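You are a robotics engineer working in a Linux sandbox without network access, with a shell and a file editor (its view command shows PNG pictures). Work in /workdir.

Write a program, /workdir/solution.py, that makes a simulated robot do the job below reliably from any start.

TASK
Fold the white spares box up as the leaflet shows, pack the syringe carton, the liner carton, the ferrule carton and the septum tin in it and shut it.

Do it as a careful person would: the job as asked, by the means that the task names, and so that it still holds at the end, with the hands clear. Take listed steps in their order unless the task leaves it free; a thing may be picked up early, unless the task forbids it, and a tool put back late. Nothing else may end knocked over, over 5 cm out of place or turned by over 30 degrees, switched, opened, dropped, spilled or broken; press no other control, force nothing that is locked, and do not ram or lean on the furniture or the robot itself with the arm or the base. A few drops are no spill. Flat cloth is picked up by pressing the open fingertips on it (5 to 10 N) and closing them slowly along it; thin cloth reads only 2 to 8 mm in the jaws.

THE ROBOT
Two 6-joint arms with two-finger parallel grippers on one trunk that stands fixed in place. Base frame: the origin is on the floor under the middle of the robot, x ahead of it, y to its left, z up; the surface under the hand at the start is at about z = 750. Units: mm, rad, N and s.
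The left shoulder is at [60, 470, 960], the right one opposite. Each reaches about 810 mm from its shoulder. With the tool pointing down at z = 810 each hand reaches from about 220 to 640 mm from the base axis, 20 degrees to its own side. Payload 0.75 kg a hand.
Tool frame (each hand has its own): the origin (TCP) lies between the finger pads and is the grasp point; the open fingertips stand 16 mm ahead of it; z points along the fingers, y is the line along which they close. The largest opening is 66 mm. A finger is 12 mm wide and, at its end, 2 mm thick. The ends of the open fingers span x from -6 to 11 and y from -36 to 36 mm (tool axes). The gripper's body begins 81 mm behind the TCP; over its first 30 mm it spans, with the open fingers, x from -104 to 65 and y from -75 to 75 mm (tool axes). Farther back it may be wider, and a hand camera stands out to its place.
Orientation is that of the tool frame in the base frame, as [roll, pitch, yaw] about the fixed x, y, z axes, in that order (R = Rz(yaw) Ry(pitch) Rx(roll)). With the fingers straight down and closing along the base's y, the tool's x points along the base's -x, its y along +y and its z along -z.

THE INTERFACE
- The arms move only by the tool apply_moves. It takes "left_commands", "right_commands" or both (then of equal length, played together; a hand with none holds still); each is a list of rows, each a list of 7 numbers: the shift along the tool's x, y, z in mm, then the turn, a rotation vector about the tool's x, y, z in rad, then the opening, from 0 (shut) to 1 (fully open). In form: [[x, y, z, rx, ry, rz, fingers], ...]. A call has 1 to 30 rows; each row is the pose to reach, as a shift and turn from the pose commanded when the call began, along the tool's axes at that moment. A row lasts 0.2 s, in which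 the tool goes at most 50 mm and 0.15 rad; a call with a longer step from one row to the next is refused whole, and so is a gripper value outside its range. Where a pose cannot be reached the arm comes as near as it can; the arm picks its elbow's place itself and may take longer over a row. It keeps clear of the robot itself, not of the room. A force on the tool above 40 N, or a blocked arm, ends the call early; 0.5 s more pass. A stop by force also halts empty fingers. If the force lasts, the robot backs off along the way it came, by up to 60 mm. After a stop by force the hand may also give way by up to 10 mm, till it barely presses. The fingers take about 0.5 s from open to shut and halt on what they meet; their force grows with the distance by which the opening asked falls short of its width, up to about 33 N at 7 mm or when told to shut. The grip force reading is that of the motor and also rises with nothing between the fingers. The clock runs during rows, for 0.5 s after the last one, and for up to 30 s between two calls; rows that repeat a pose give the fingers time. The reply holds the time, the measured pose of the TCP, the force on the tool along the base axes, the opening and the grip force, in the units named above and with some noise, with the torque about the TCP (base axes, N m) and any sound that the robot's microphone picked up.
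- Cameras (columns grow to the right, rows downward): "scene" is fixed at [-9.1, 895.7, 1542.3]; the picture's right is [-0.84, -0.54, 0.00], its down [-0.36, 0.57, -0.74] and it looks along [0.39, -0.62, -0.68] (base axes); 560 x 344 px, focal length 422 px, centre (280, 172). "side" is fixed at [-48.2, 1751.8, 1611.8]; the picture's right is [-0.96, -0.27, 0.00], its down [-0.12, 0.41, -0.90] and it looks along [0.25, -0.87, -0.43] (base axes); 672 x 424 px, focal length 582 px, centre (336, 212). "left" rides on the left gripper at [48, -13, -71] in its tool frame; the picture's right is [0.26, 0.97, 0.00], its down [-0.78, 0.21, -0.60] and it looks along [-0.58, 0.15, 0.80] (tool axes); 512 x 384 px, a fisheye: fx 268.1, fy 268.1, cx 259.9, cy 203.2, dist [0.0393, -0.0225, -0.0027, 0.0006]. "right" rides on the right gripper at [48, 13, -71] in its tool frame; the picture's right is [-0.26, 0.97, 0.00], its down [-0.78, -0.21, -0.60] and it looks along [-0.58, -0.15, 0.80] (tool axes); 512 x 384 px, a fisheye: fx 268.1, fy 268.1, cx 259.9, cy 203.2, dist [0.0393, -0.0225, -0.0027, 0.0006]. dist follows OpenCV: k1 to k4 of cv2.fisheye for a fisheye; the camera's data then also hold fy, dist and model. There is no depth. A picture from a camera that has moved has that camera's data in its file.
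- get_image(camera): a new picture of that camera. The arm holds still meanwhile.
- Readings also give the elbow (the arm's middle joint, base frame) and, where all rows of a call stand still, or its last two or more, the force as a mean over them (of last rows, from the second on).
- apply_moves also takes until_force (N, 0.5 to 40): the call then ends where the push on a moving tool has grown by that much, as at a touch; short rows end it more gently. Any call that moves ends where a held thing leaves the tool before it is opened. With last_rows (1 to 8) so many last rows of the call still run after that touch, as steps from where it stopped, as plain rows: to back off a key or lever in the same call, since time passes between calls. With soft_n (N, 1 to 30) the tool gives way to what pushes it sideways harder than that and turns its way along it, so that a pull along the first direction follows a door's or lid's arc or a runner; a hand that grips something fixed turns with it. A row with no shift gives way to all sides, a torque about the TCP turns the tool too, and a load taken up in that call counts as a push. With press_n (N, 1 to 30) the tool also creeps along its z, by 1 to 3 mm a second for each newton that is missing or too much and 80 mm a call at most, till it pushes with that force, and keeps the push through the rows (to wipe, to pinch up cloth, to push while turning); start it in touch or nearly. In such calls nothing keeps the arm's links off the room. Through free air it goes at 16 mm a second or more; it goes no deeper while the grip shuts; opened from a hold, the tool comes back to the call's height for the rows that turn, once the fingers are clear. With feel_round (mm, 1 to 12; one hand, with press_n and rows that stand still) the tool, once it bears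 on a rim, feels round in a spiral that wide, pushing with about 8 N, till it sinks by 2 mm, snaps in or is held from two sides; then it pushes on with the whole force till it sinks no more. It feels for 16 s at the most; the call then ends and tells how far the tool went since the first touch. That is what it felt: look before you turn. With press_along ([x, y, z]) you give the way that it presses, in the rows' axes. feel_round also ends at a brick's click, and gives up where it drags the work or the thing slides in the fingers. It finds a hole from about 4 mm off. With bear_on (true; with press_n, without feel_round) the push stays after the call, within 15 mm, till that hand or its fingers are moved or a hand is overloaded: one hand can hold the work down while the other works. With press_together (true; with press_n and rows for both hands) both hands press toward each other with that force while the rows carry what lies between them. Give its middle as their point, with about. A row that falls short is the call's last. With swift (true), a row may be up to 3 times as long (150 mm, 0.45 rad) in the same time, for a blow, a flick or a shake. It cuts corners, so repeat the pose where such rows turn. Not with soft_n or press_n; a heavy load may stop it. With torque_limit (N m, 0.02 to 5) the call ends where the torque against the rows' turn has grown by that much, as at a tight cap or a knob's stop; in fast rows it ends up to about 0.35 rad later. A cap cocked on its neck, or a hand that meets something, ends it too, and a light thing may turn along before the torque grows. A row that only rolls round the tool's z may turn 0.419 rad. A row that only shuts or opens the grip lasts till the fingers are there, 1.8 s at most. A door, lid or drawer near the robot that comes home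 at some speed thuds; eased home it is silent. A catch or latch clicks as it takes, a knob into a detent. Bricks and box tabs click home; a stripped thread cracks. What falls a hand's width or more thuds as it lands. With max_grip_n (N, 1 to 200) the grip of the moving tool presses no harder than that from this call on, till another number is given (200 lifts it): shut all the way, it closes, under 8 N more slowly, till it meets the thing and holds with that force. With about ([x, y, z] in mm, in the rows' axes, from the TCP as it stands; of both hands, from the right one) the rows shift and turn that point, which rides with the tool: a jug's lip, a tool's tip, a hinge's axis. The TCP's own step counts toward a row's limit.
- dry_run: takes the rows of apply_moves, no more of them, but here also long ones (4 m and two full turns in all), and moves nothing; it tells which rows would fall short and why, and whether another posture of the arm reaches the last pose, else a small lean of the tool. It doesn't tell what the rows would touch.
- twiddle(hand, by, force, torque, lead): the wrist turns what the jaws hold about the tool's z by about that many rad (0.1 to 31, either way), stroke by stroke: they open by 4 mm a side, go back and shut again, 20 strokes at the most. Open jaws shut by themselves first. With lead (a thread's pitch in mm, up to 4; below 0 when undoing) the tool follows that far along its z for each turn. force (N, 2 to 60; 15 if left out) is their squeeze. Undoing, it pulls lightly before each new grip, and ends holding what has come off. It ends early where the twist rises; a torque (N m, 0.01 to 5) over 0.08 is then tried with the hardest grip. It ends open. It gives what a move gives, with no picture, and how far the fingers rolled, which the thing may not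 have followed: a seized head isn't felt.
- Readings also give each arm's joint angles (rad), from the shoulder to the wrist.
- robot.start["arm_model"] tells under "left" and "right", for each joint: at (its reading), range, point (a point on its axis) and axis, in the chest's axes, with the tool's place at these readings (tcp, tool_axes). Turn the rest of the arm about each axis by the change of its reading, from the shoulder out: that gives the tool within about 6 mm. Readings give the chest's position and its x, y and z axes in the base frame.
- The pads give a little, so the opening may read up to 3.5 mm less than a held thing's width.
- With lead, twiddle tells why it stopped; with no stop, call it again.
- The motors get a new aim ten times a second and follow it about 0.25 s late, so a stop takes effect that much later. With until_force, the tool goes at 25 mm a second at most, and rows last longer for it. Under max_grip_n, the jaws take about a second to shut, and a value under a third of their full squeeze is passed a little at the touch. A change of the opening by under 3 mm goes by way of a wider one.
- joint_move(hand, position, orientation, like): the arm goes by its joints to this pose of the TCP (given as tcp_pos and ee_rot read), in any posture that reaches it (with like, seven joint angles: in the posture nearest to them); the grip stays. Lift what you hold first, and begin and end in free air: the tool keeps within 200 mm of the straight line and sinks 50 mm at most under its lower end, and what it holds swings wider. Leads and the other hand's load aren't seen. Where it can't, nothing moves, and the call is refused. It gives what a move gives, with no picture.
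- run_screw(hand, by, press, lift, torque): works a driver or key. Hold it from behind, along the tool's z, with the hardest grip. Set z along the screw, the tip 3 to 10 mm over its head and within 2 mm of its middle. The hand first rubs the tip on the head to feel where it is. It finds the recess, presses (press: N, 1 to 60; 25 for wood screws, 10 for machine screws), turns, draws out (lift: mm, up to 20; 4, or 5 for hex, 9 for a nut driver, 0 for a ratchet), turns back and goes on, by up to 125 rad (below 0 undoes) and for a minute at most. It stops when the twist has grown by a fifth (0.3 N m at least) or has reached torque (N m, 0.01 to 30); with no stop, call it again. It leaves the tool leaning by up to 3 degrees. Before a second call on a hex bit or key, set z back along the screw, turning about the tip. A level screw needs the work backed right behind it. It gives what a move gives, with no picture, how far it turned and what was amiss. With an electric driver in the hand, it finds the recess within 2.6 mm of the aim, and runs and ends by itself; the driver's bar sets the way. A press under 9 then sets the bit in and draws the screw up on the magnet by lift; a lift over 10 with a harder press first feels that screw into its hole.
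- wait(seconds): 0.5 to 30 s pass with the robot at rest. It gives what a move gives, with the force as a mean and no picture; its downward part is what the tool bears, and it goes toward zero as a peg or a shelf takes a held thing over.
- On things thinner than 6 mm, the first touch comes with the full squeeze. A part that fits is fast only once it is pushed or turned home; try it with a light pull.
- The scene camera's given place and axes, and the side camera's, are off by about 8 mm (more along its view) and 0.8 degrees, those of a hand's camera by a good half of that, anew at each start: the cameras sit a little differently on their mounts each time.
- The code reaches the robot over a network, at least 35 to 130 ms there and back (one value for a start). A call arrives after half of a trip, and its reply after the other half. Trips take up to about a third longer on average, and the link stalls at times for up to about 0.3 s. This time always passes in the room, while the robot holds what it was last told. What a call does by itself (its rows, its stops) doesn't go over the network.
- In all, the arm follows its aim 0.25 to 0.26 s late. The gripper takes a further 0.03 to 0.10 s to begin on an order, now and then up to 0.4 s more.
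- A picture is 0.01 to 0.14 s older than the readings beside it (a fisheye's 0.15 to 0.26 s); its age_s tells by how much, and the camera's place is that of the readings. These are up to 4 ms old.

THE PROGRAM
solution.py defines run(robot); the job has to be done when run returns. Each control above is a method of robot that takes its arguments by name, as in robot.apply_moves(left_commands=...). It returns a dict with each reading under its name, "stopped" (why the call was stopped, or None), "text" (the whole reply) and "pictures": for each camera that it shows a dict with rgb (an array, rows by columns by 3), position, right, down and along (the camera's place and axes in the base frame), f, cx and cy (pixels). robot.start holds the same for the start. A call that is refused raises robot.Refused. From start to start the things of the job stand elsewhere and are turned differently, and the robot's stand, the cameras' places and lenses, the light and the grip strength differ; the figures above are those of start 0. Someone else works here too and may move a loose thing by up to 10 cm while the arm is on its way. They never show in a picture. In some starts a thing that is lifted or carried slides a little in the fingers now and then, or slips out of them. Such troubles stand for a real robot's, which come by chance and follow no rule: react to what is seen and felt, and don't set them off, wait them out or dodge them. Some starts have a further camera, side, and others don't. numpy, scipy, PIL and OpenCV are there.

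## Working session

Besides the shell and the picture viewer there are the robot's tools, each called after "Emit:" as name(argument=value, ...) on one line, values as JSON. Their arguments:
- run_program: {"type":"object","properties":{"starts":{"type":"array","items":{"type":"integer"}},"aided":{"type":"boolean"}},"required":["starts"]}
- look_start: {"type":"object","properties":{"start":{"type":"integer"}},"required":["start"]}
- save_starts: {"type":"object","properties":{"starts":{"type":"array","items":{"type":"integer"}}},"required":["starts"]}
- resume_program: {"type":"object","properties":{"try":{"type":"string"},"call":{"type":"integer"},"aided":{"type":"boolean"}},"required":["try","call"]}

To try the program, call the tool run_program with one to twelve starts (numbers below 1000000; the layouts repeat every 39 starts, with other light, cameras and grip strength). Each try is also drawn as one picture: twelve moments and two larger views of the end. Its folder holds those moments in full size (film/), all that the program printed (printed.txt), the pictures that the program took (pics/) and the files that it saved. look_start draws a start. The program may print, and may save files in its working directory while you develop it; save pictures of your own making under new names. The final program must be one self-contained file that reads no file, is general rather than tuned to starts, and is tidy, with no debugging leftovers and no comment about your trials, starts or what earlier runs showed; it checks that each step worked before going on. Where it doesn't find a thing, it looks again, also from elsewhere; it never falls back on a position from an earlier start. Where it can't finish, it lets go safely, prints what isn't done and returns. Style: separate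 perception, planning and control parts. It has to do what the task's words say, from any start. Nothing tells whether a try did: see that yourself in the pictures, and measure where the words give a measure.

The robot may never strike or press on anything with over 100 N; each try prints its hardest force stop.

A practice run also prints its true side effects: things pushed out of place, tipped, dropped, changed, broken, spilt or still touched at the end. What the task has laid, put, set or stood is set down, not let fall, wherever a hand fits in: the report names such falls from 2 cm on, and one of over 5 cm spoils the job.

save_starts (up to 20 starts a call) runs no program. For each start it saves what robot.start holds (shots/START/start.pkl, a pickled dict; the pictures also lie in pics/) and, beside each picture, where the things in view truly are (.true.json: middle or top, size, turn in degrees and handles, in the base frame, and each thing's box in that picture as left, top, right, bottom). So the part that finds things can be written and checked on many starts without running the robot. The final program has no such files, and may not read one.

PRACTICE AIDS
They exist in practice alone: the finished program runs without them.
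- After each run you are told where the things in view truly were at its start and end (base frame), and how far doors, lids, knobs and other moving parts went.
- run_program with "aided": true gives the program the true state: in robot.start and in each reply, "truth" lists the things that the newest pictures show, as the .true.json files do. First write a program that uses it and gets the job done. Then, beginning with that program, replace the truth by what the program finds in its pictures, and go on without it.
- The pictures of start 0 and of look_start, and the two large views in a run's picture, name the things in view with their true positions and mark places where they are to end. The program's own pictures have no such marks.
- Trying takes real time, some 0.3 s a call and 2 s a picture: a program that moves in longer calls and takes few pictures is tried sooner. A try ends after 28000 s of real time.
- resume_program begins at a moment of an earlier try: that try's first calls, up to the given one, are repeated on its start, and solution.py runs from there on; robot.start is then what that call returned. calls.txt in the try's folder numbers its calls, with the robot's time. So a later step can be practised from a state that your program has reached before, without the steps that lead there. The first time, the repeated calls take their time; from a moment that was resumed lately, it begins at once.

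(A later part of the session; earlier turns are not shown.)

```bash
cd /workdir; wc -l new/*.py; cat new/i_fold.py
```

```text
   147 new/a_geom.py
    79 new/b_kin.py
    91 new/c_model.py
   495 new/d_see.py
   135 new/e_bench.py
   356 new/f_plan.py
   232 new/g_arm.py
   195 new/h_work.py
   296 new/i_fold.py
   185 new/j_lid.py
   163 new/k_pack.py
    33 new/y_job.py
    99 new/z_dev.py
  2506 total


# =====================================================================================
# Control: folding
# =====================================================================================

class Folder(Worker):
    """Raises flat flaps from the bench and bends them far enough for them to stay."""

    RAISED = 19.5       # from this angle on a fingertip fits under a flap's edge
    FORK_TILT = -14     # leaning away from the crease keeps the fingers from wedging on a low flap

    def crease(self, name, tilts, leans=(0,)):
        """Gives a function for the crease at the box's place, with the turn of the hand that suits these tilts."""
        ways = [((flip, lean), abs(lean) * 1.5) for lean in leans for flip in (1, -1)]

        def path(way):
            crease = Crease(self.floor, name, way[0], lean=way[1])
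            return [crease.step(xz(25 - 0.9 * t, 5 + 0.3 * t), t, 50 - 0.8 * t) for t in tilts]

        flip, lean = ways[self.bench.choose(self.left, ways, path)][0]
        return lambda: Crease(self.floor, name, flip, lean=lean)

    def look_at_flap(self, name, most):
        crease = self.crease(name, range(-5, 31, 5))
        self.look(self.left, lambda: crease().step(xz(PANELS[name].length - 20, 95), 0, FULL_OPENING),
                  7.0, **{name: np.arange(0, most + 1, 10)})
        return self.angle(name)

    def pinch(self, name):
        """Sets one fingertip on the panel beside the crease and the other on the bench beside the flap's edge,
        squeezes the flap between them and rolls the hand, so that the edge is lifted."""
        arm, robot, crease = self.left, self.robot, self.crease(name, range(-5, 31, 5))()
        n, roll = crease.length * cos(self.angle(name)), 30 if name == "side_r" else 36
        opening, tilt, beside = min(FULL_OPENING, n + 18.5), -4.6, xz(n + 3.5, -CARD / 2)
        robot.travel(arm, [crease.step(beside + z * Z, tilt, opening, OUTER) for z in (30, 7)], speed=100)
        push = robot.press(arm, lambda push: crease.step(beside, tilt, opening, OUTER, push), 22, 14)
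        moments = []
        for _ in range(12):
            tilt += 0.45
            robot.move(arm, [crease.step(beside, tilt, opening, OUTER, push)])
            moments.append(crease.frame[:3, 1] @ arm.torque)
            inner, outer = crease.fingertips(arm.pose, arm.width)
            if len(moments) > 1 and (moments[-1] > min(np.median(moments[:-1]) + 0.45, 0.5) or inner[2] - outer[2] < 2.1):
                break
        squeeze = max(3.1, outer[0] - n + 6.5)
        shut = opening - squeeze
        robot.move(arm, [Step(crease.tool(beside - 0.6 * squeeze * X, tilt, opening - 0.6 * squeeze, OUTER), shut, push)], rest=1)
        pivot, inset = crease.fingertips(arm.aim.T, arm.width + 1)[0], arm.width + 1 - n

        def rolled(by, lift=0):
            span = inset * cos(by) + np.sqrt(n * n - (inset * sin(by))**2)
            return crease.tool(pivot + xz(-by / 12, lift), tilt + by, span, INNER)

        robot.move(arm, [Step(rolled(by), shut, push) for by in (1, 2.5, 4.5, 7, 10, 14, *np.arange(roll, 16, -5)[::-1])], turn=28)
        if arm.squeeze > 1.5:
            robot.wait(3)
        robot.move(arm, [Step(rolled(roll, 3), shut), Step(rolled(roll, 14), FULL_OPENING),
                         crease.step(xz(n / 2, 60), 0.6 * roll, FULL_OPENING)], speed=100)
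        self.tracker.expect(name, 18, 8)

    def fork(self, crease):
        """Slips a finger under the raised edge and shuts on the flap while standing it up, till it lies
        along the fingers. Gives the hold's radius."""
        arm, robot, angle, tilt = self.left, self.robot, self.angle(crease.name), self.FORK_TILT
        down, outward = xz(sin(tilt), -cos(tilt)), xz(cos(tilt), sin(tilt))

        def tip(a):
            return crease.on_flap(a, crease.length, CARD / 2) + drop * down

        def span(a):
            return (drop * cos(a - tilt) + CARD) / sin(a - tilt)

        def holding(a, squeeze):
            return Step(crease.tool(tip(a), tilt, span(a), OUTER), max(span(a) - squeeze, 0.0), np.interp(a, (38, 60), (0, 5)))

        drop = min((crease.on_flap(angle, crease.length, CARD / 2)[2] - 2.5) / cos(tilt), 22)
        opening = span(angle) + 22
        beside = crease.step(tip(angle) + 7 * outward + 1.8 * Z, tilt, opening, OUTER)
        robot.go(arm, beside.drawn_back(60))
        robot.travel(arm, [beside.drawn_back(mm) for mm in (20, 5)], speed=100)
        robot.move(arm, [beside, holding(angle, -4), holding(angle, 1)], speed=25, rest=1)
        robot.move(arm, [holding(a, 3 + 4 * t) for t, a in zip(np.linspace(0, 1, 12), np.linspace(angle, 90 + tilt, 12))],
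                   speed=30, rest=2, late=True)
        for _ in range(3):
            if arm.width > 3.5:
                robot.grip_anew(arm)
        if not 0.7 < arm.width < 6:
            raise Trouble(f"no hold on {crease.name}")
        return crease.length - drop

    def fold_side(self, name, place):
        arm, robot, top = self.left, self.robot, 146
        self.bring_to(place(), 30)
        if self.angle(name) < self.RAISED:
            return self.pinch(name)
        crease = self.crease(name, range(self.FORK_TILT, 57, 7), (0, -10, 10, -18, 18))()
        radius = self.fork(crease)

        def holding(a, push=0.0):
            return crease.step(crease.on_flap(a, radius), a - 90, push=push)

        robot.move(arm, [holding(a, 4) for a in np.linspace(90, top, 7)], turn=25, rest=1)
        robot.wait(5)
        robot.move(arm, [holding(a) for a in np.linspace(top, spring_back(top), 7)[1:]], turn=25)
        self.tracker.expect(name, spring_back(top), 5)
        self.release(arm, back=50)

    def stand_side(self, name, place):
        self.bring_to(place(), 15)
        self.until(lambda: self.look_at_flap(name, 90) > 75, lambda: self.fold_side(name, place), 12, "fold a side up")

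    def roll(self, name, top, hold, rest, **folds):
        """Takes an ear or a wing by its edge and turns it about its crease, far beyond where it is to rest."""
        grip = self.take(name, lambda grip: [grip.step()] + grip.path({name: top}), **folds)
        self.robot.move(self.left, grip.path({name: top}, push=3 if name.startswith("ear") else 0), rest=1)
        self.robot.wait(hold)
        self.robot.move(self.left, [grip.step({name: a}) for a in np.linspace(top, rest, 7)[1:]])
        self.tracker.expect(name, rest, 6)
        self.release(self.left)

    def look_at_ear(self, name):
        middle = PANELS[name].hinge * (0.2, 0.7, 0) + 110 * Z
        self.look(self.left, lambda: self.in_box(middle, -Z, Y), 6.0, **{name: np.arange(0, 101, 10)})
        return self.angle(name)

    def turn_ear_in(self, name, least):
        def turn():
            self.bring_to(self.bench.place_for_ears(), 28)
            self.roll(name, 166, 3, 88)

        self.until(lambda: self.look_at_ear(name) > least, turn, 4, "turn an ear in", act_first=True)

    def fold_sides_and_ears(self):
        self.stand_side("side_r", lambda: self.bench.place_for_right_side(yaw_of(self.floor)))
        self.stand_side("side_l", self.bench.place_for_left_side)
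        for name, least in (("ear_lb", 60), ("ear_rb", 60), ("ear_rf", 78), ("ear_lf", 78)):
            self.turn_ear_in(name, least)


class FrontWall(Worker):
    """The left hand pins the box while the right one sweeps the front wall up and over. Then the left hand
    shuts the double wall, and the right one presses its tabs home."""

    FOLDS = ("front", "top", "inner")
    RISING = [(12, 3, 3), (25, 6, 5), (40, 7, 6), (55, 7, 6), (70, 7, 6), (82, 8, 7)]
    BENDING = [(90, 18, 10), (90, 38, 12), (87, 58, 13), (85, 76, 14), (84, 92, 15)]

    def __init__(self, robot, bench):
        super().__init__(robot, bench)
        self.bent = False

    def state(self):
        return vec(*(self.angle(name) for name in self.FOLDS))

    def expect_wall(self, state, spread):
        for name, angle in zip(self.FOLDS, state):
            self.tracker.expect(name, angle, spread)

    def finger(self, point, opening, push=0.0):
        """A step for the right hand's lower fingertip."""
        return Crease(self.floor, "front", -1, along=-55).step(point, SLANT, opening, OUTER, push)

    def on_wall(self, state, gap=0.0):
        """The right hand's lower fingertip on the inner wall, near its free edge."""
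        slope = sum(state)
        point = front_point(*state, np.interp(slope, (20, 60), (35, 39)), CARD / 2 + gap)
        thickness = Crease.on_flap(180 + SLANT, 2.4) * (slope > 180 + SLANT)
        return self.finger(point + thickness, np.interp(slope, (20, 70), (60, 28)), 0 if gap else np.interp(slope, (138, 185), (0, 10)))

    def astride(self, x, z, opening, push=0.0):
        """A step for the left hand's inner fingertip."""
        return Crease(self.floor, "front", -1, along=48, lean=-22).step(xz(x, z), 0, opening, INNER, push)

    def see(self):
        """Both hands look at the wall."""
        guesses = [{"front": front} for front in range(0, 61, 12)]
        if self.bent:
            states = [(front, *curl) for front in (25, 52) for curl in ((5, 2), (30, 5), (50, 20), (45, 50))] + [(90, 82, 97)]
            guesses = [dict(zip(self.FOLDS, state)) for state in states]
        self.look(self.left, lambda: self.over_box(110, 170), guesses=guesses)
        self.look(self.right, lambda: self.finger(xz(160, 85), FULL_OPENING), 1.5, guesses)

    def pin_floor(self):
        def pin(height, push=0.0):
            return self.in_box((-25, 12, CARD + height), (0, -0.42, -1), Y, 20, push=push)

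        self.robot.go(self.left, pin(90))
        self.robot.travel(self.left, [pin(7)], speed=100)
        self.robot.press(self.left, lambda push: pin(0, push), 16, 14)

    def unpin_floor(self):
        self.robot.move(self.left, [self.left.aim.raised(80)])

    def slip_under(self):
        """The left hand lifts the box by a side, and sets it down with the flat wall on the right hand's lower finger."""
        def finger(beyond, z):
            return self.finger(xz(front_point(*self.state(), PANELS["inner"].length)[0] + beyond, z), FULL_OPENING)

        self.look(self.right, lambda: finger(35, 35), 1.0)
        self.robot.travel(self.right, [finger(10, 20), finger(10, 5)], speed=80)
        grip = self.take("side_l", lambda grip: [grip.step(), grip.step().raised(32)])
        self.robot.move(self.left, [grip.step().raised(32)], speed=60, rest=1, carrying=True)
        self.robot.move(self.right, [finger(-16, 4)], speed=50, rest=1)
        self.robot.move(self.left, [grip.step()], speed=40, rest=1)
        self.release(self.left)

    def approach_wall(self):
        """Brings the right hand's lower fingertip beside the raised wall."""
        self.robot.go(self.right, self.on_wall(self.state(), 14).drawn_back(30))
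        self.robot.travel(self.right, [self.on_wall(self.state(), 6)], speed=60)

    def sweep_path(self):
        """The states of the wall on its way up and over, as far as the right arm reaches; and whether that is all the way."""
        now = self.state()
        states = [np.maximum(state, now) for state in self.RISING + self.BENDING if state[0] > now[0] + 3]
        if self.bent and now[1:].sum() > 35:
            end = vec(86, max(now[1] + 10, 102 - now[2]), now[2] + 10)
            states = [now + t * (end - now) for t in np.linspace(0.2, 1, 5)]
        reached = list(itertools.takewhile(lambda state: self.bench.ease(self.right, [self.on_wall(state)]) > 0.02, states))
        if len(reached) == len(states):
            return states, True
        return [state for state in reached if state[0] < 75], False

    def raise_partly(self, states):
        """Creases the wall so that it stays raised, and the box can go nearer to the right arm."""
        self.robot.move(self.right, [self.on_wall(state) for state in states], speed=60, rest=1)
        self.robot.wait(3)
        self.robot.move(self.right, [self.on_wall(state, 5) for state in states[::-1] if state[0] > 20], speed=90)
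        self.robot.move(self.right, [self.right.aim.drawn_back(50)])
        self.tracker.expect("front", spring_back(states[-1][0]), 8)

    def shut_wall(self):
        """The left hand goes down astride the double wall, takes the inner wall over from the right hand and swings it home."""
        left, robot = self.left, self.robot
        robot.go(left, self.astride(-41, 80, 56))
        robot.travel(left, [self.astride(-41, 62, 56)], speed=70)
        robot.move(left, [self.astride(-41, 38, 50, 4)], speed=30, rest=1)
        robot.insist(left, self.astride(-36, 26, 43, 4), 10, speed=25)
        robot.move(self.right, [self.right.aim.raised(8), self.finger(xz(-26, 66), 28)], speed=50)
        robot.move(left, [self.astride(-27, 19, 32), self.astride(-16, 17, 20), self.astride(-6.5, 18, 6)], speed=20, rest=3, late=True)

    def press_home(self):
        """The right hand presses the wall's ridge down while the left one works its sides, till both tabs click."""
        def beside(opening):
            self.robot.move(self.left, [self.astride(-3.4 - opening / 2, 17, opening)], rest=4)

        if self.left.width > 11.5:
            self.robot.move(self.left, [self.astride(-6.5, 21, 4)], speed=15, rest=5)
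        for push in (8, 16, 24, 32, 40):
            if self.robot.clicks < 2:
                beside(11.5)
                if self.right.force[2] < 26:
                    self.robot.move(self.right, [self.finger(xz(-26, 48), 28, push)], speed=25, rest=2)
            if self.robot.clicks < 2:
                beside(6)

    def roll_over(self):
        flat = self.state()[0] < 13
        place = self.bench.place_for_front(self.state()[0])
        if not self.is_at(place, 25):
            self.park(self.right)
            self.bring_to(place)
            self.see()
        states, all_the_way = self.sweep_path()
        if not states:
            raise Trouble("the right arm has no room at the front wall")
        if flat:
            self.slip_under()
        self.pin_floor()
        if not flat:
            self.approach_wall()
        if not all_the_way:
            self.raise_partly(states)
            return self.unpin_floor()
        self.bent, self.robot.clicks = True, 0
        self.expect_wall((52, 50, 25), 5)
        self.robot.move(self.right, [self.on_wall(state) for state in states], speed=50, rest=1)
        self.robot.insist(self.right, self.on_wall(states[-1]), 10)
        self.unpin_floor()
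        self.shut_wall()
        self.press_home()
        self.robot.move(self.right, [self.right.aim.raised(15), self.finger(xz(40, 100), 28)], speed=80)
        self.release(self.left, 40, 80)
        self.expect_wall((90, 82, 97) if self.robot.clicks else (52, 45, 50), 3)
        for name in ("side_l", "side_r", "ear_lf", "ear_rf"):
            self.tracker.expect(name, 89, 2 if self.robot.clicks else 5)

    def locked(self):
        """Whether the rolled wall stays shut with the hands off it."""
        self.see()
        return self.angle("front") > 82 and self.angle("top") + self.angle("inner") > 150

    def fold(self):
        self.bring_to(self.bench.place_for_front(0))
        self.until(self.locked, self.roll_over, 8, "lock the front wall", act_first=True)
```

```bash
cd /workdir; cat new/g_arm.py new/h_work.py
```

```text
# =====================================================================================
# Control: true poses become rows, with the joints' lag and the wanted push allowed for
# =====================================================================================

class Arm:
    """One arm. Friction keeps each joint short of its command, by an amount that is learnt on the way."""

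    GIVE = vec(0, 1 / 520e3, 1 / 450e3, 0, 0, 0)    # rad per N mm

    def __init__(self, start, side, chain, eye):
        self.side, self.chain, self.eye = side, chain, eye
        self.read(start)
        self.command = chain.forward(self.q)
        self.aim = Step(self.pose, FULL_OPENING)
        self.q_aim, self.way, self.learnt = self.q.copy(), np.zeros(6), np.zeros((2, 6))
        self.load = None        # the outline of what it carries, in the tool's frame

    def read(self, reply):
        T = pose(Rotation.from_euler("xyz", reply[self.side + "_ee_rot"]).as_matrix(), reply[self.side + "_tcp_pos"])
        rough = np.array(reply[self.side + "_joint angles"])[Chain.USED]
        fine = self.chain.inverse(T, rough)
        self.q = fine if fine is not None and np.abs(fine - rough).max() < 0.02 else rough
        self.width = reply[self.side + "_grip_width"]
        self.squeeze = reply[self.side + "_gripper_force"]
        self.force, self.torque = (np.array(reply[self.side + key]) for key in ("_wrist_force", "_wrist_torque"))

    @property
    def pose(self):
        return self.eye.tool(self.q)

    def halted(self):
        """After a stop the commanded pose is the measured one."""
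        self.command, self.q_aim, self.aim = self.chain.forward(self.q), self.q, Step(self.pose, self.aim.opening)

    def _shares(self):
        return np.array([1 + self.way, 1 - self.way]) / 2

    def lag(self, q):
        """By how much (rad) each joint stays off its command, for the way in which it last moved."""
        weight = self.eye.loads(q)[0]
        usual = np.array([[-2.5, 4, -6, -3, 0, -3], [2.2, 6.5 * weight, 8, 3, 6, 3]]) / 1000
        return ((usual + self.learnt) * self._shares()).sum(0)

    def bend(self, q, step):
        """By how much (rad) the joints must be aimed beyond a step for the tool to push down there."""
        return -step.push * self.chain.jacobian(q, apply(step.T, TIP * Z))[2] * self.GIVE

    def learn(self, gain):
        self.learnt += gain * self._shares() * np.clip(self.q - self.q_aim, -0.015, 0.015)

    def posture(self, T):
        """The joints for a pose, with the wrist bent the usual way if its limits allow; None out of reach."""
        q = self.eye.joints(T, np.zeros(6))
        if q is None:
            return None
        flipped = self.eye.joints(T, q * (1, 1, 1, 1, -1, 1) - np.pi * np.sign(q) * (0, 0, 0, 1, 0, 1))
        return max((wrap(p, 2 * np.pi) for p in (q, flipped)), key=lambda p: min(self.chain.margin(p), 0.5) + 0.2 * (p[4] > 0))

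    def sample(self, steps, speed, turn):
        """Steps for single rows, at speed mm and turn degrees a second at the most."""
        rows, last = [], self.aim
        for step in steps:
            opening = last.opening if step.opening is None else step.opening
            move = to_six(inv(last.T) @ step.T)
            shift = np.linalg.norm(step.T[:3, 3] - last.T[:3, 3]) + 0.4 * abs(step.push - last.push)
            seconds = max(shift / speed, np.degrees(np.linalg.norm(move[3:])) / turn)
            n = max(1, int(np.ceil(seconds / 0.2 - 1e-6)))
            rows += [Step(blend(last.T, step.T, t), opening if opening == 0 else last.opening + t * (opening - last.opening),
                          last.push + t * (step.push - last.push)) for t in np.arange(1, n + 1) / n]
            last = rows[-1]
        return rows

    def commands(self, steps):
        """The poses to command and the openings, one for each step."""
        planned, q = [], self.q_aim
        for step in steps:
            q = self.eye.joints(step.T, q)
            if self.chain.margin(q) < 0.01:
                raise Trouble(f"the {self.side} arm cannot reach {step.T[:3, 3].round()}")
            planned.append(q)
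        out = []
        for step, q in zip(steps, planned):
            self.way = np.clip(self.way + (q - self.q_aim) / 0.0015, -1, 1)
            if step.push > 2:
                self.way[1] = 1
            out.append((self.chain.forward(q - self.lag(q) + self.bend(q, step)), step.opening))
            self.q_aim, self.aim = q, step
        return out


class Robot:
    """Both arms and their cameras."""

    def __init__(self, robot):
        self.robot = robot
        chains = {side: Chain(robot.start, side) for side in ("left", "right")}
        self.tracker = Tracker(chains)
        self.arms = {side: Arm(robot.start, side, chains[side], self.tracker.eyes[side]) for side in chains}
        self.left, self.right = self.arms["left"], self.arms["right"]
        self.reply, self.clicks = robot.start, 0

    def _took(self, reply):
        self.reply = reply
        self.clicks += sum(line.count("click") for line in reply["text"].split("\n") if line.startswith("heard"))
        for arm in self.arms.values():
            arm.read(reply)

    def _order(self, control, **arguments):
        try:
            self._took(getattr(self.robot, control)(**arguments))
        except self.robot.Refused as refusal:
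            raise Trouble(str(refusal)) from refusal

    def _play(self, plans, carrying):
        """Sends each arm's commanded poses, in calls of at most 30 rows. Card that leaves the jaws ends a call,
        and the rest is then sent anew; that is trouble only while something is carried."""
        length = max(len(p) for p in plans.values())
        rows = self._rows({arm: p + p[-1:] * (length - len(p)) for arm, p in plans.items()})
        while True:
            total = len(next(iter(rows.values())))
            n = -(-total // -(-total // 30))
            call = {arm.side + "_commands": [[*map(float, to_six(inv(arm.command) @ T)), float(np.clip(w / FULL_OPENING, 0, 1))]
                                             for T, w in r[:n]] for arm, r in rows.items()}
            self._order("apply_moves", **call)
            stopped = self.reply["stopped"]
            if stopped and (carrying or "left the tool" not in stopped or any(arm.load is not None for arm in plans)):
                for arm in self.arms.values():
                    arm.halted()
                raise Trouble(stopped)
            if stopped:
                n = max(0, int(re.search(r"row (\d+)", stopped + " row 1").group(1)) - 2)
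                for arm in self.arms.values():
                    rows.setdefault(arm, [(arm.command, arm.aim.opening)] * total)
                    arm.command = arm.chain.forward(arm.q)
                rows = self._rows({arm: r[n:] for arm, r in rows.items()})
                continue
            for arm, r in rows.items():
                arm.command = r[n - 1][0]
            for line in self.reply["text"].split("\n"):
                if "out of reach" in line:
                    raise Trouble(line)
            if n == total:
                break
            rows = {arm: r[n:] for arm, r in rows.items()}
        for arm in plans:
            arm.q_aim = arm.chain.inverse(arm.chain.forward(arm.q_aim), arm.q)

    @staticmethod
    def _rows(plans):
        """Splits commanded poses into steps that are short enough for a row."""
        rows = {arm: [] for arm in plans}
        for k in range(len(next(iter(plans.values())))):
            before = {arm: p[k - 1][0] if k else arm.command for arm, p in plans.items()}
            moves = [to_six(inv(before[arm]) @ p[k][0]) for arm, p in plans.items()]
            n = int(max(max(np.linalg.norm(m[:3]) / 46, np.linalg.norm(m[3:]) / 0.14) for m in moves)) + 1
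            for arm, p in plans.items():
                rows[arm] += [(blend(before[arm], p[k][0], t), p[k][1]) for t in np.arange(1, n + 1) / n]
        return rows

    def move(self, arm, steps, speed=150, turn=35, rest=0, late=False, carrying=False):
        self.move_both({arm: steps}, speed, turn, rest, late, carrying)

    def move_both(self, paths, speed=150, turn=35, rest=0, late=False, carrying=False):
        """With late, the fingers get their orders a row later, and so keep in step with the slower arm."""
        plans = {}
        for arm, steps in paths.items():
            rows = arm.sample(steps, speed, turn)
            if late:
                rows = [Step(now.T, before.opening, now.push) for before, now in zip([arm.aim] + rows, rows)] + rows[-1:]
            plans[arm] = arm.commands(rows + rows[-1:] * rest)
        self._play(plans, carrying)

    def travel(self, arm, steps, speed=200, turn=38):
        """A move that ends in free air, where the joints' lag shows."""
        self.move(arm, steps, speed, turn, rest=1)
        arm.learn(0.5)

    def go(self, arm, step):
        """Goes to a step through free air, over the box."""
        panels = NAMES if arm.load is None else ("floor", "front", "top", "side_l", "side_r")
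        self.travel(arm, way_through_air(arm, step, box_points(self.tracker.poses(), panels)), speed=220, turn=40)

    def press(self, arm, step, force, push):
        """Pushes down on something, harder until the force is felt. step gives the step for a push."""
        self.move(arm, [step(push)], speed=25, rest=1)
        for _ in range(4):
            if arm.force[2] > force - 2:
                break
            push += min(force - arm.force[2], 8)
            self.move(arm, [step(push)], speed=25, rest=1)
        return push

    def insist(self, arm, step, most, speed=30):
        """Goes to a step against something that yields, by aiming up to so many mm beyond it."""
        beyond = np.zeros(3)
        for _ in range(4):
            self.move(arm, [Step(pose(None, beyond) @ step.T, step.opening, step.push)], speed=speed, rest=1)
            short = step.T[:3, 3] - arm.pose[:3, 3]
            if np.linalg.norm(short) < 3 or np.linalg.norm(beyond) > most - 1:
                break
            beyond += short
            beyond *= min(1, most / np.linalg.norm(beyond))

    def open(self, arm, opening, rest=2):
        """Moves the fingers alone."""
        self.move(arm, [Step(arm.aim.T, opening, arm.aim.push)], rest=rest)

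    def grip_anew(self, arm):
        """Shut fingers halt on what they first meet; if that has yielded since, they must ease off to shut further."""
        self.move(arm, [Step(arm.aim.T, opening, arm.aim.push) for opening in (arm.width + 0.5, 0)], rest=2)

    def wait(self, seconds):
        self._order("wait", seconds=seconds)

    def jump(self, arm, T):
        """Goes to a pose by the joints, which also makes the commanded pose known."""
        q = arm.eye.joints(T, arm.q)
        if q is None:
            raise Trouble(f"the {arm.side} arm cannot reach {T[:3, 3].round()}")
        command = arm.chain.forward(q)
        self._order("joint_move", hand=arm.side, position=command[:3, 3].tolist(), like=np.insert(q, 2, 0.0).tolist(),
                    orientation=Rotation.from_matrix(command[:3, :3]).as_euler("xyz").tolist())
        arm.command, arm.q_aim, arm.aim = command, q, Step(T, arm.aim.opening)

    def picture(self, arm):
        return View(self.robot.get_image(camera=arm.side)["pictures"][arm.side])

    def shot(self, arm):
        view = self.picture(arm)
        return Shot(view, self.tracker.camera(view, arm.side, arm.q))


# =====================================================================================
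# Control: looking, moving the box about, and trying again
# =====================================================================================

class Worker:
    """What all parts of the job need."""

    PARKED = {"left": tool_pose((400, 330, 1010), -Z, Y), "right": tool_pose((330, -380, 960), -Z, Y)}

    def __init__(self, robot, bench):
        self.robot, self.bench = robot, bench
        self.tracker, self.left, self.right = robot.tracker, robot.left, robot.right

    @property
    def floor(self):
        return self.tracker.floor()

    def angle(self, name):
        return self.tracker.angles()[name]

    def in_box(self, point, along, closing, opening=FULL_OPENING, finger=MIDDLE, flip=1, push=0.0):
        """A step given in the frame of the box's floor."""
        return Step(self.floor @ tool_pose(point, along, closing, opening, finger, flip), opening, push)

    def park(self, arm):
        if np.linalg.norm(arm.aim.T[:3, 3] - self.PARKED[arm.side][:3, 3]) > 5:
            self.robot.go(arm, Step(self.PARKED[arm.side], FULL_OPENING))

    def over_box(self, y=0, height=190):
        return self.in_box((10, y, height), (-0.25, 0, -1), Y)

    def look(self, arm, stand, moved=4.0, guesses=None, **folds):
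        """Finds the box and its folds from the step that stand gives for the box's place. It tries each of the guesses,
        or some angles for each fold that is named. Where the box is not seen, or has been moved, it looks again."""
        guesses = guesses or [dict(zip(folds, angles)) for angles in itertools.product(*folds.values())]
        self.tracker.box_may_move(moved, moved / 3)
        others = [lambda: stand().drawn_back(45)] + [lambda y=y: self.over_box(y, 230) for y in (0, 90, -60) if arm is self.left]
        view = stand
        for _ in range(8):
            self.robot.go(arm, Step(view().T, stand().opening))
            before = self.floor
            if self.tracker.see_box(self.robot.picture(arm), arm.side, arm.q, guesses):
                if view is stand and np.abs(self.floor - before)[:3, 3].max() < 15:
                    return
                view = stand
            elif others:
                self.tracker.box_may_move(6, 2)
                view = others.pop(0)
            else:
                break
        raise Trouble("the box cannot be made out")

    def let_go(self):
        """Frees both hands from whatever they touch, and lifts them."""
        for arm in (self.left, self.right):
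            arm.halted()
            away = Step(arm.pose, min(arm.width + 20, FULL_OPENING))
            steps = [away.raised(2), away.raised(2), away.drawn_back(45).raised(15)] if arm.pose[2, 3] < TABLE_Z + 200 else [away]
            for step in steps:
                with suppress(Trouble):
                    self.robot.move(arm, [step], speed=60, rest=1)
        for arm in (self.left, self.right):
            with suppress(Trouble):
                self.robot.jump(arm, arm.pose)
        self.tracker.box_may_move(10, 3)

    def until(self, done, action, tries, aim, act_first=False):
        """Repeats an action till a check finds that it has worked."""
        for attempt in range(tries + 1):
            try:
                if not (act_first and attempt == 0) and done():
                    return
                if attempt < tries:
                    action()
            except Trouble as trouble:
                print(f"Trying again to {aim}: {trouble}")
                self.let_go()
        raise Trouble(f"could not {aim}")

    def take(self, name, path, **folds):
        """Takes hold of a panel with the left hand, in the way that suits a path best."""
        def grips():
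            return grips_on(self.floor, self.tracker.angles(), name)

        def stand(grip):
            return grip.step(opening=40).drawn_back(60)

        way = self.bench.choose(self.left, grips(), lambda grip: [stand(grip)] + path(grip))
        self.look(self.left, lambda: stand(grips()[way][0]), **folds)
        grip = grips()[way][0]
        self.robot.travel(self.left, [grip.step(opening=26).drawn_back(mm) for mm in (35, 0)], speed=80)
        self.robot.open(self.left, 0)
        if not 0.7 < self.left.width < 5:
            raise Trouble(f"no hold on {name}")
        return grip

    def release(self, arm, opening=22, back=60):
        self.robot.open(arm, opening, rest=1)
        self.robot.move(arm, [arm.aim.drawn_back(back)])

    def is_at(self, place, mm=12):
        return np.linalg.norm(self.floor[:2, 3] - place[:2]) < mm and abs(yaw_of(self.floor) - place[2]) < mm / 2

    def drag(self, place):
        """Shifts the box to a place with the fingertips pressed on its floor."""
        arm, robot = self.left, self.robot
        self.look(arm, lambda: self.in_box((0, 0, 90), -Z, Y))
        robot.travel(arm, [self.in_box((0, 0, CARD + 7), -Z, Y)])
        robot.move(arm, [self.in_box((0, 0, CARD), -Z, Y, push=18)], speed=25, rest=1)
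        start, shift = arm.pose[:2, 3], place[:2] - self.floor[:2, 3]
        aim = arm.aim.T
        for _ in range(3):
            short = np.r_[shift - (arm.pose[:2, 3] - start), 0]
            if np.abs(short).max() > 5:
                aim = pose(None, short) @ aim
                robot.move(arm, [Step(aim, push=18)], speed=50, rest=1)
        self.tracker.place_box(*self.floor[:2, 3] + arm.pose[:2, 3] - start, yaw_of(self.floor), 8, 2)
        robot.move(arm, [self.in_box((0, 0, CARD), -Z, Y, push=9), self.in_box((0, 0, 80), -Z, Y)])

    def slide(self, place):
        """Slides the box to a place by an upright side; where the hand can hold none, it drags it."""
        def path(grip):
            goal = flat_pose(*place[:2], grip.floor[2, 3] + 1, place[2])
            shift = [blend(pose(None, Z) @ grip.floor, goal, t) @ inv(grip.floor) for t in np.linspace(0, 1, 6)]
            return [Step(T @ grip.step().T, 0) for T in shift]

        def ease(name):
            return max(self.bench.ease(self.left, path(grip)) for grip, _ in grips_on(self.floor, self.tracker.angles(), name))

        side = next((name for name in ("side_r", "side_l") if self.angle(name) > 60 and ease(name) > 0.1), None)
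        if side is None:
            self.drag(place)
        else:
            self.robot.move(self.left, path(self.take(side, path)), speed=90, turn=20, rest=1, carrying=True)
            self.tracker.place_box(*place, 4, 2)
            self.release(self.left)
        self.look(self.left, lambda: self.over_box(height=130))

    def bring_to(self, place, mm=12):
        self.until(lambda: self.is_at(place, mm), lambda: self.slide(place), 3, "move the box")


class Survey(Worker):
    """Finds the blank, the bench's edge and the tray, and learns how the left hand truly lies."""

    def settle_cameras(self):
        for arm in (self.left, self.right):
            view = View(self.robot.robot.start["pictures"][arm.side])
            for shift in ((30, 0, -20), (60, 30, -50), (0, -40, -50), None):
                if self.tracker.see_fingers(view, arm.side, arm.width) or shift is None:
                    break
                self.robot.jump(arm, pose(None, shift) @ arm.pose)
                view = self.robot.picture(arm)

    def find_blank(self):
        arm, tracker = self.left, self.tracker
        for x, y in ((370, 300), (390, 230), (400, 380), (430, 300)):
            self.robot.jump(arm, tool_pose((x, y, 1000), (-0.3, 0, -1), Y))
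            self.robot.move(arm, [arm.aim], rest=1)
            view = self.robot.picture(arm)
            tracker.find_blank(view, arm.side, arm.q)
            tracker.box_may_move(6, 1)
            if tracker.see_box(view, arm.side, arm.q):
                break
        else:
            raise Trouble("the box's blank was not found")
        tracker.box_may_move(20, 3)
        for stand in (((0, 60, 130), (-0.4, 0, -1), Y), ((-20, 0, 90), (0, -0.3, -1), (-1, 0.5, 0)),
                      ((20, 0, 90), (0, 0.4, -1), X), ((0, -30, 90), -Z, (0.5, 1, 0))):
            if self.bench.ease(arm, [self.in_box(*stand)]) > 0:
                self.look(arm, lambda: self.in_box(*stand), moved=0.0)

    def find_edge(self):
        for x, y in ((370, 270), (400, 200), (420, 330)):
            self.robot.go(self.left, Step(tool_pose((x, y, 960), (-0.65, 0, -1), Y), FULL_OPENING))
            edge = find_bench_edge(self.robot.shot(self.left), y)
            if edge is not None:
                hidden_by_deck = edge < DECK_X + 15
                self.bench.edge = DECK_X - 12 if hidden_by_deck else edge + 6
                return
        raise Trouble("the bench's edge was not found")

    def find_tray(self):
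        shots = []
        self.park(self.right)
        for stands in (((430, 190), (380, 70)), ((470, 90), (340, 0))):
            for x, y in stands:
                self.robot.go(self.left, Step(tool_pose((x, y, 950), (0, -0.1, -1), (1, -0.3, 0)), FULL_OPENING))
                shots.append(self.robot.shot(self.left))
            self.bench.tray = find_tray(shots)
            if self.bench.tray:
                return
        raise Trouble("the tray was not found")
```

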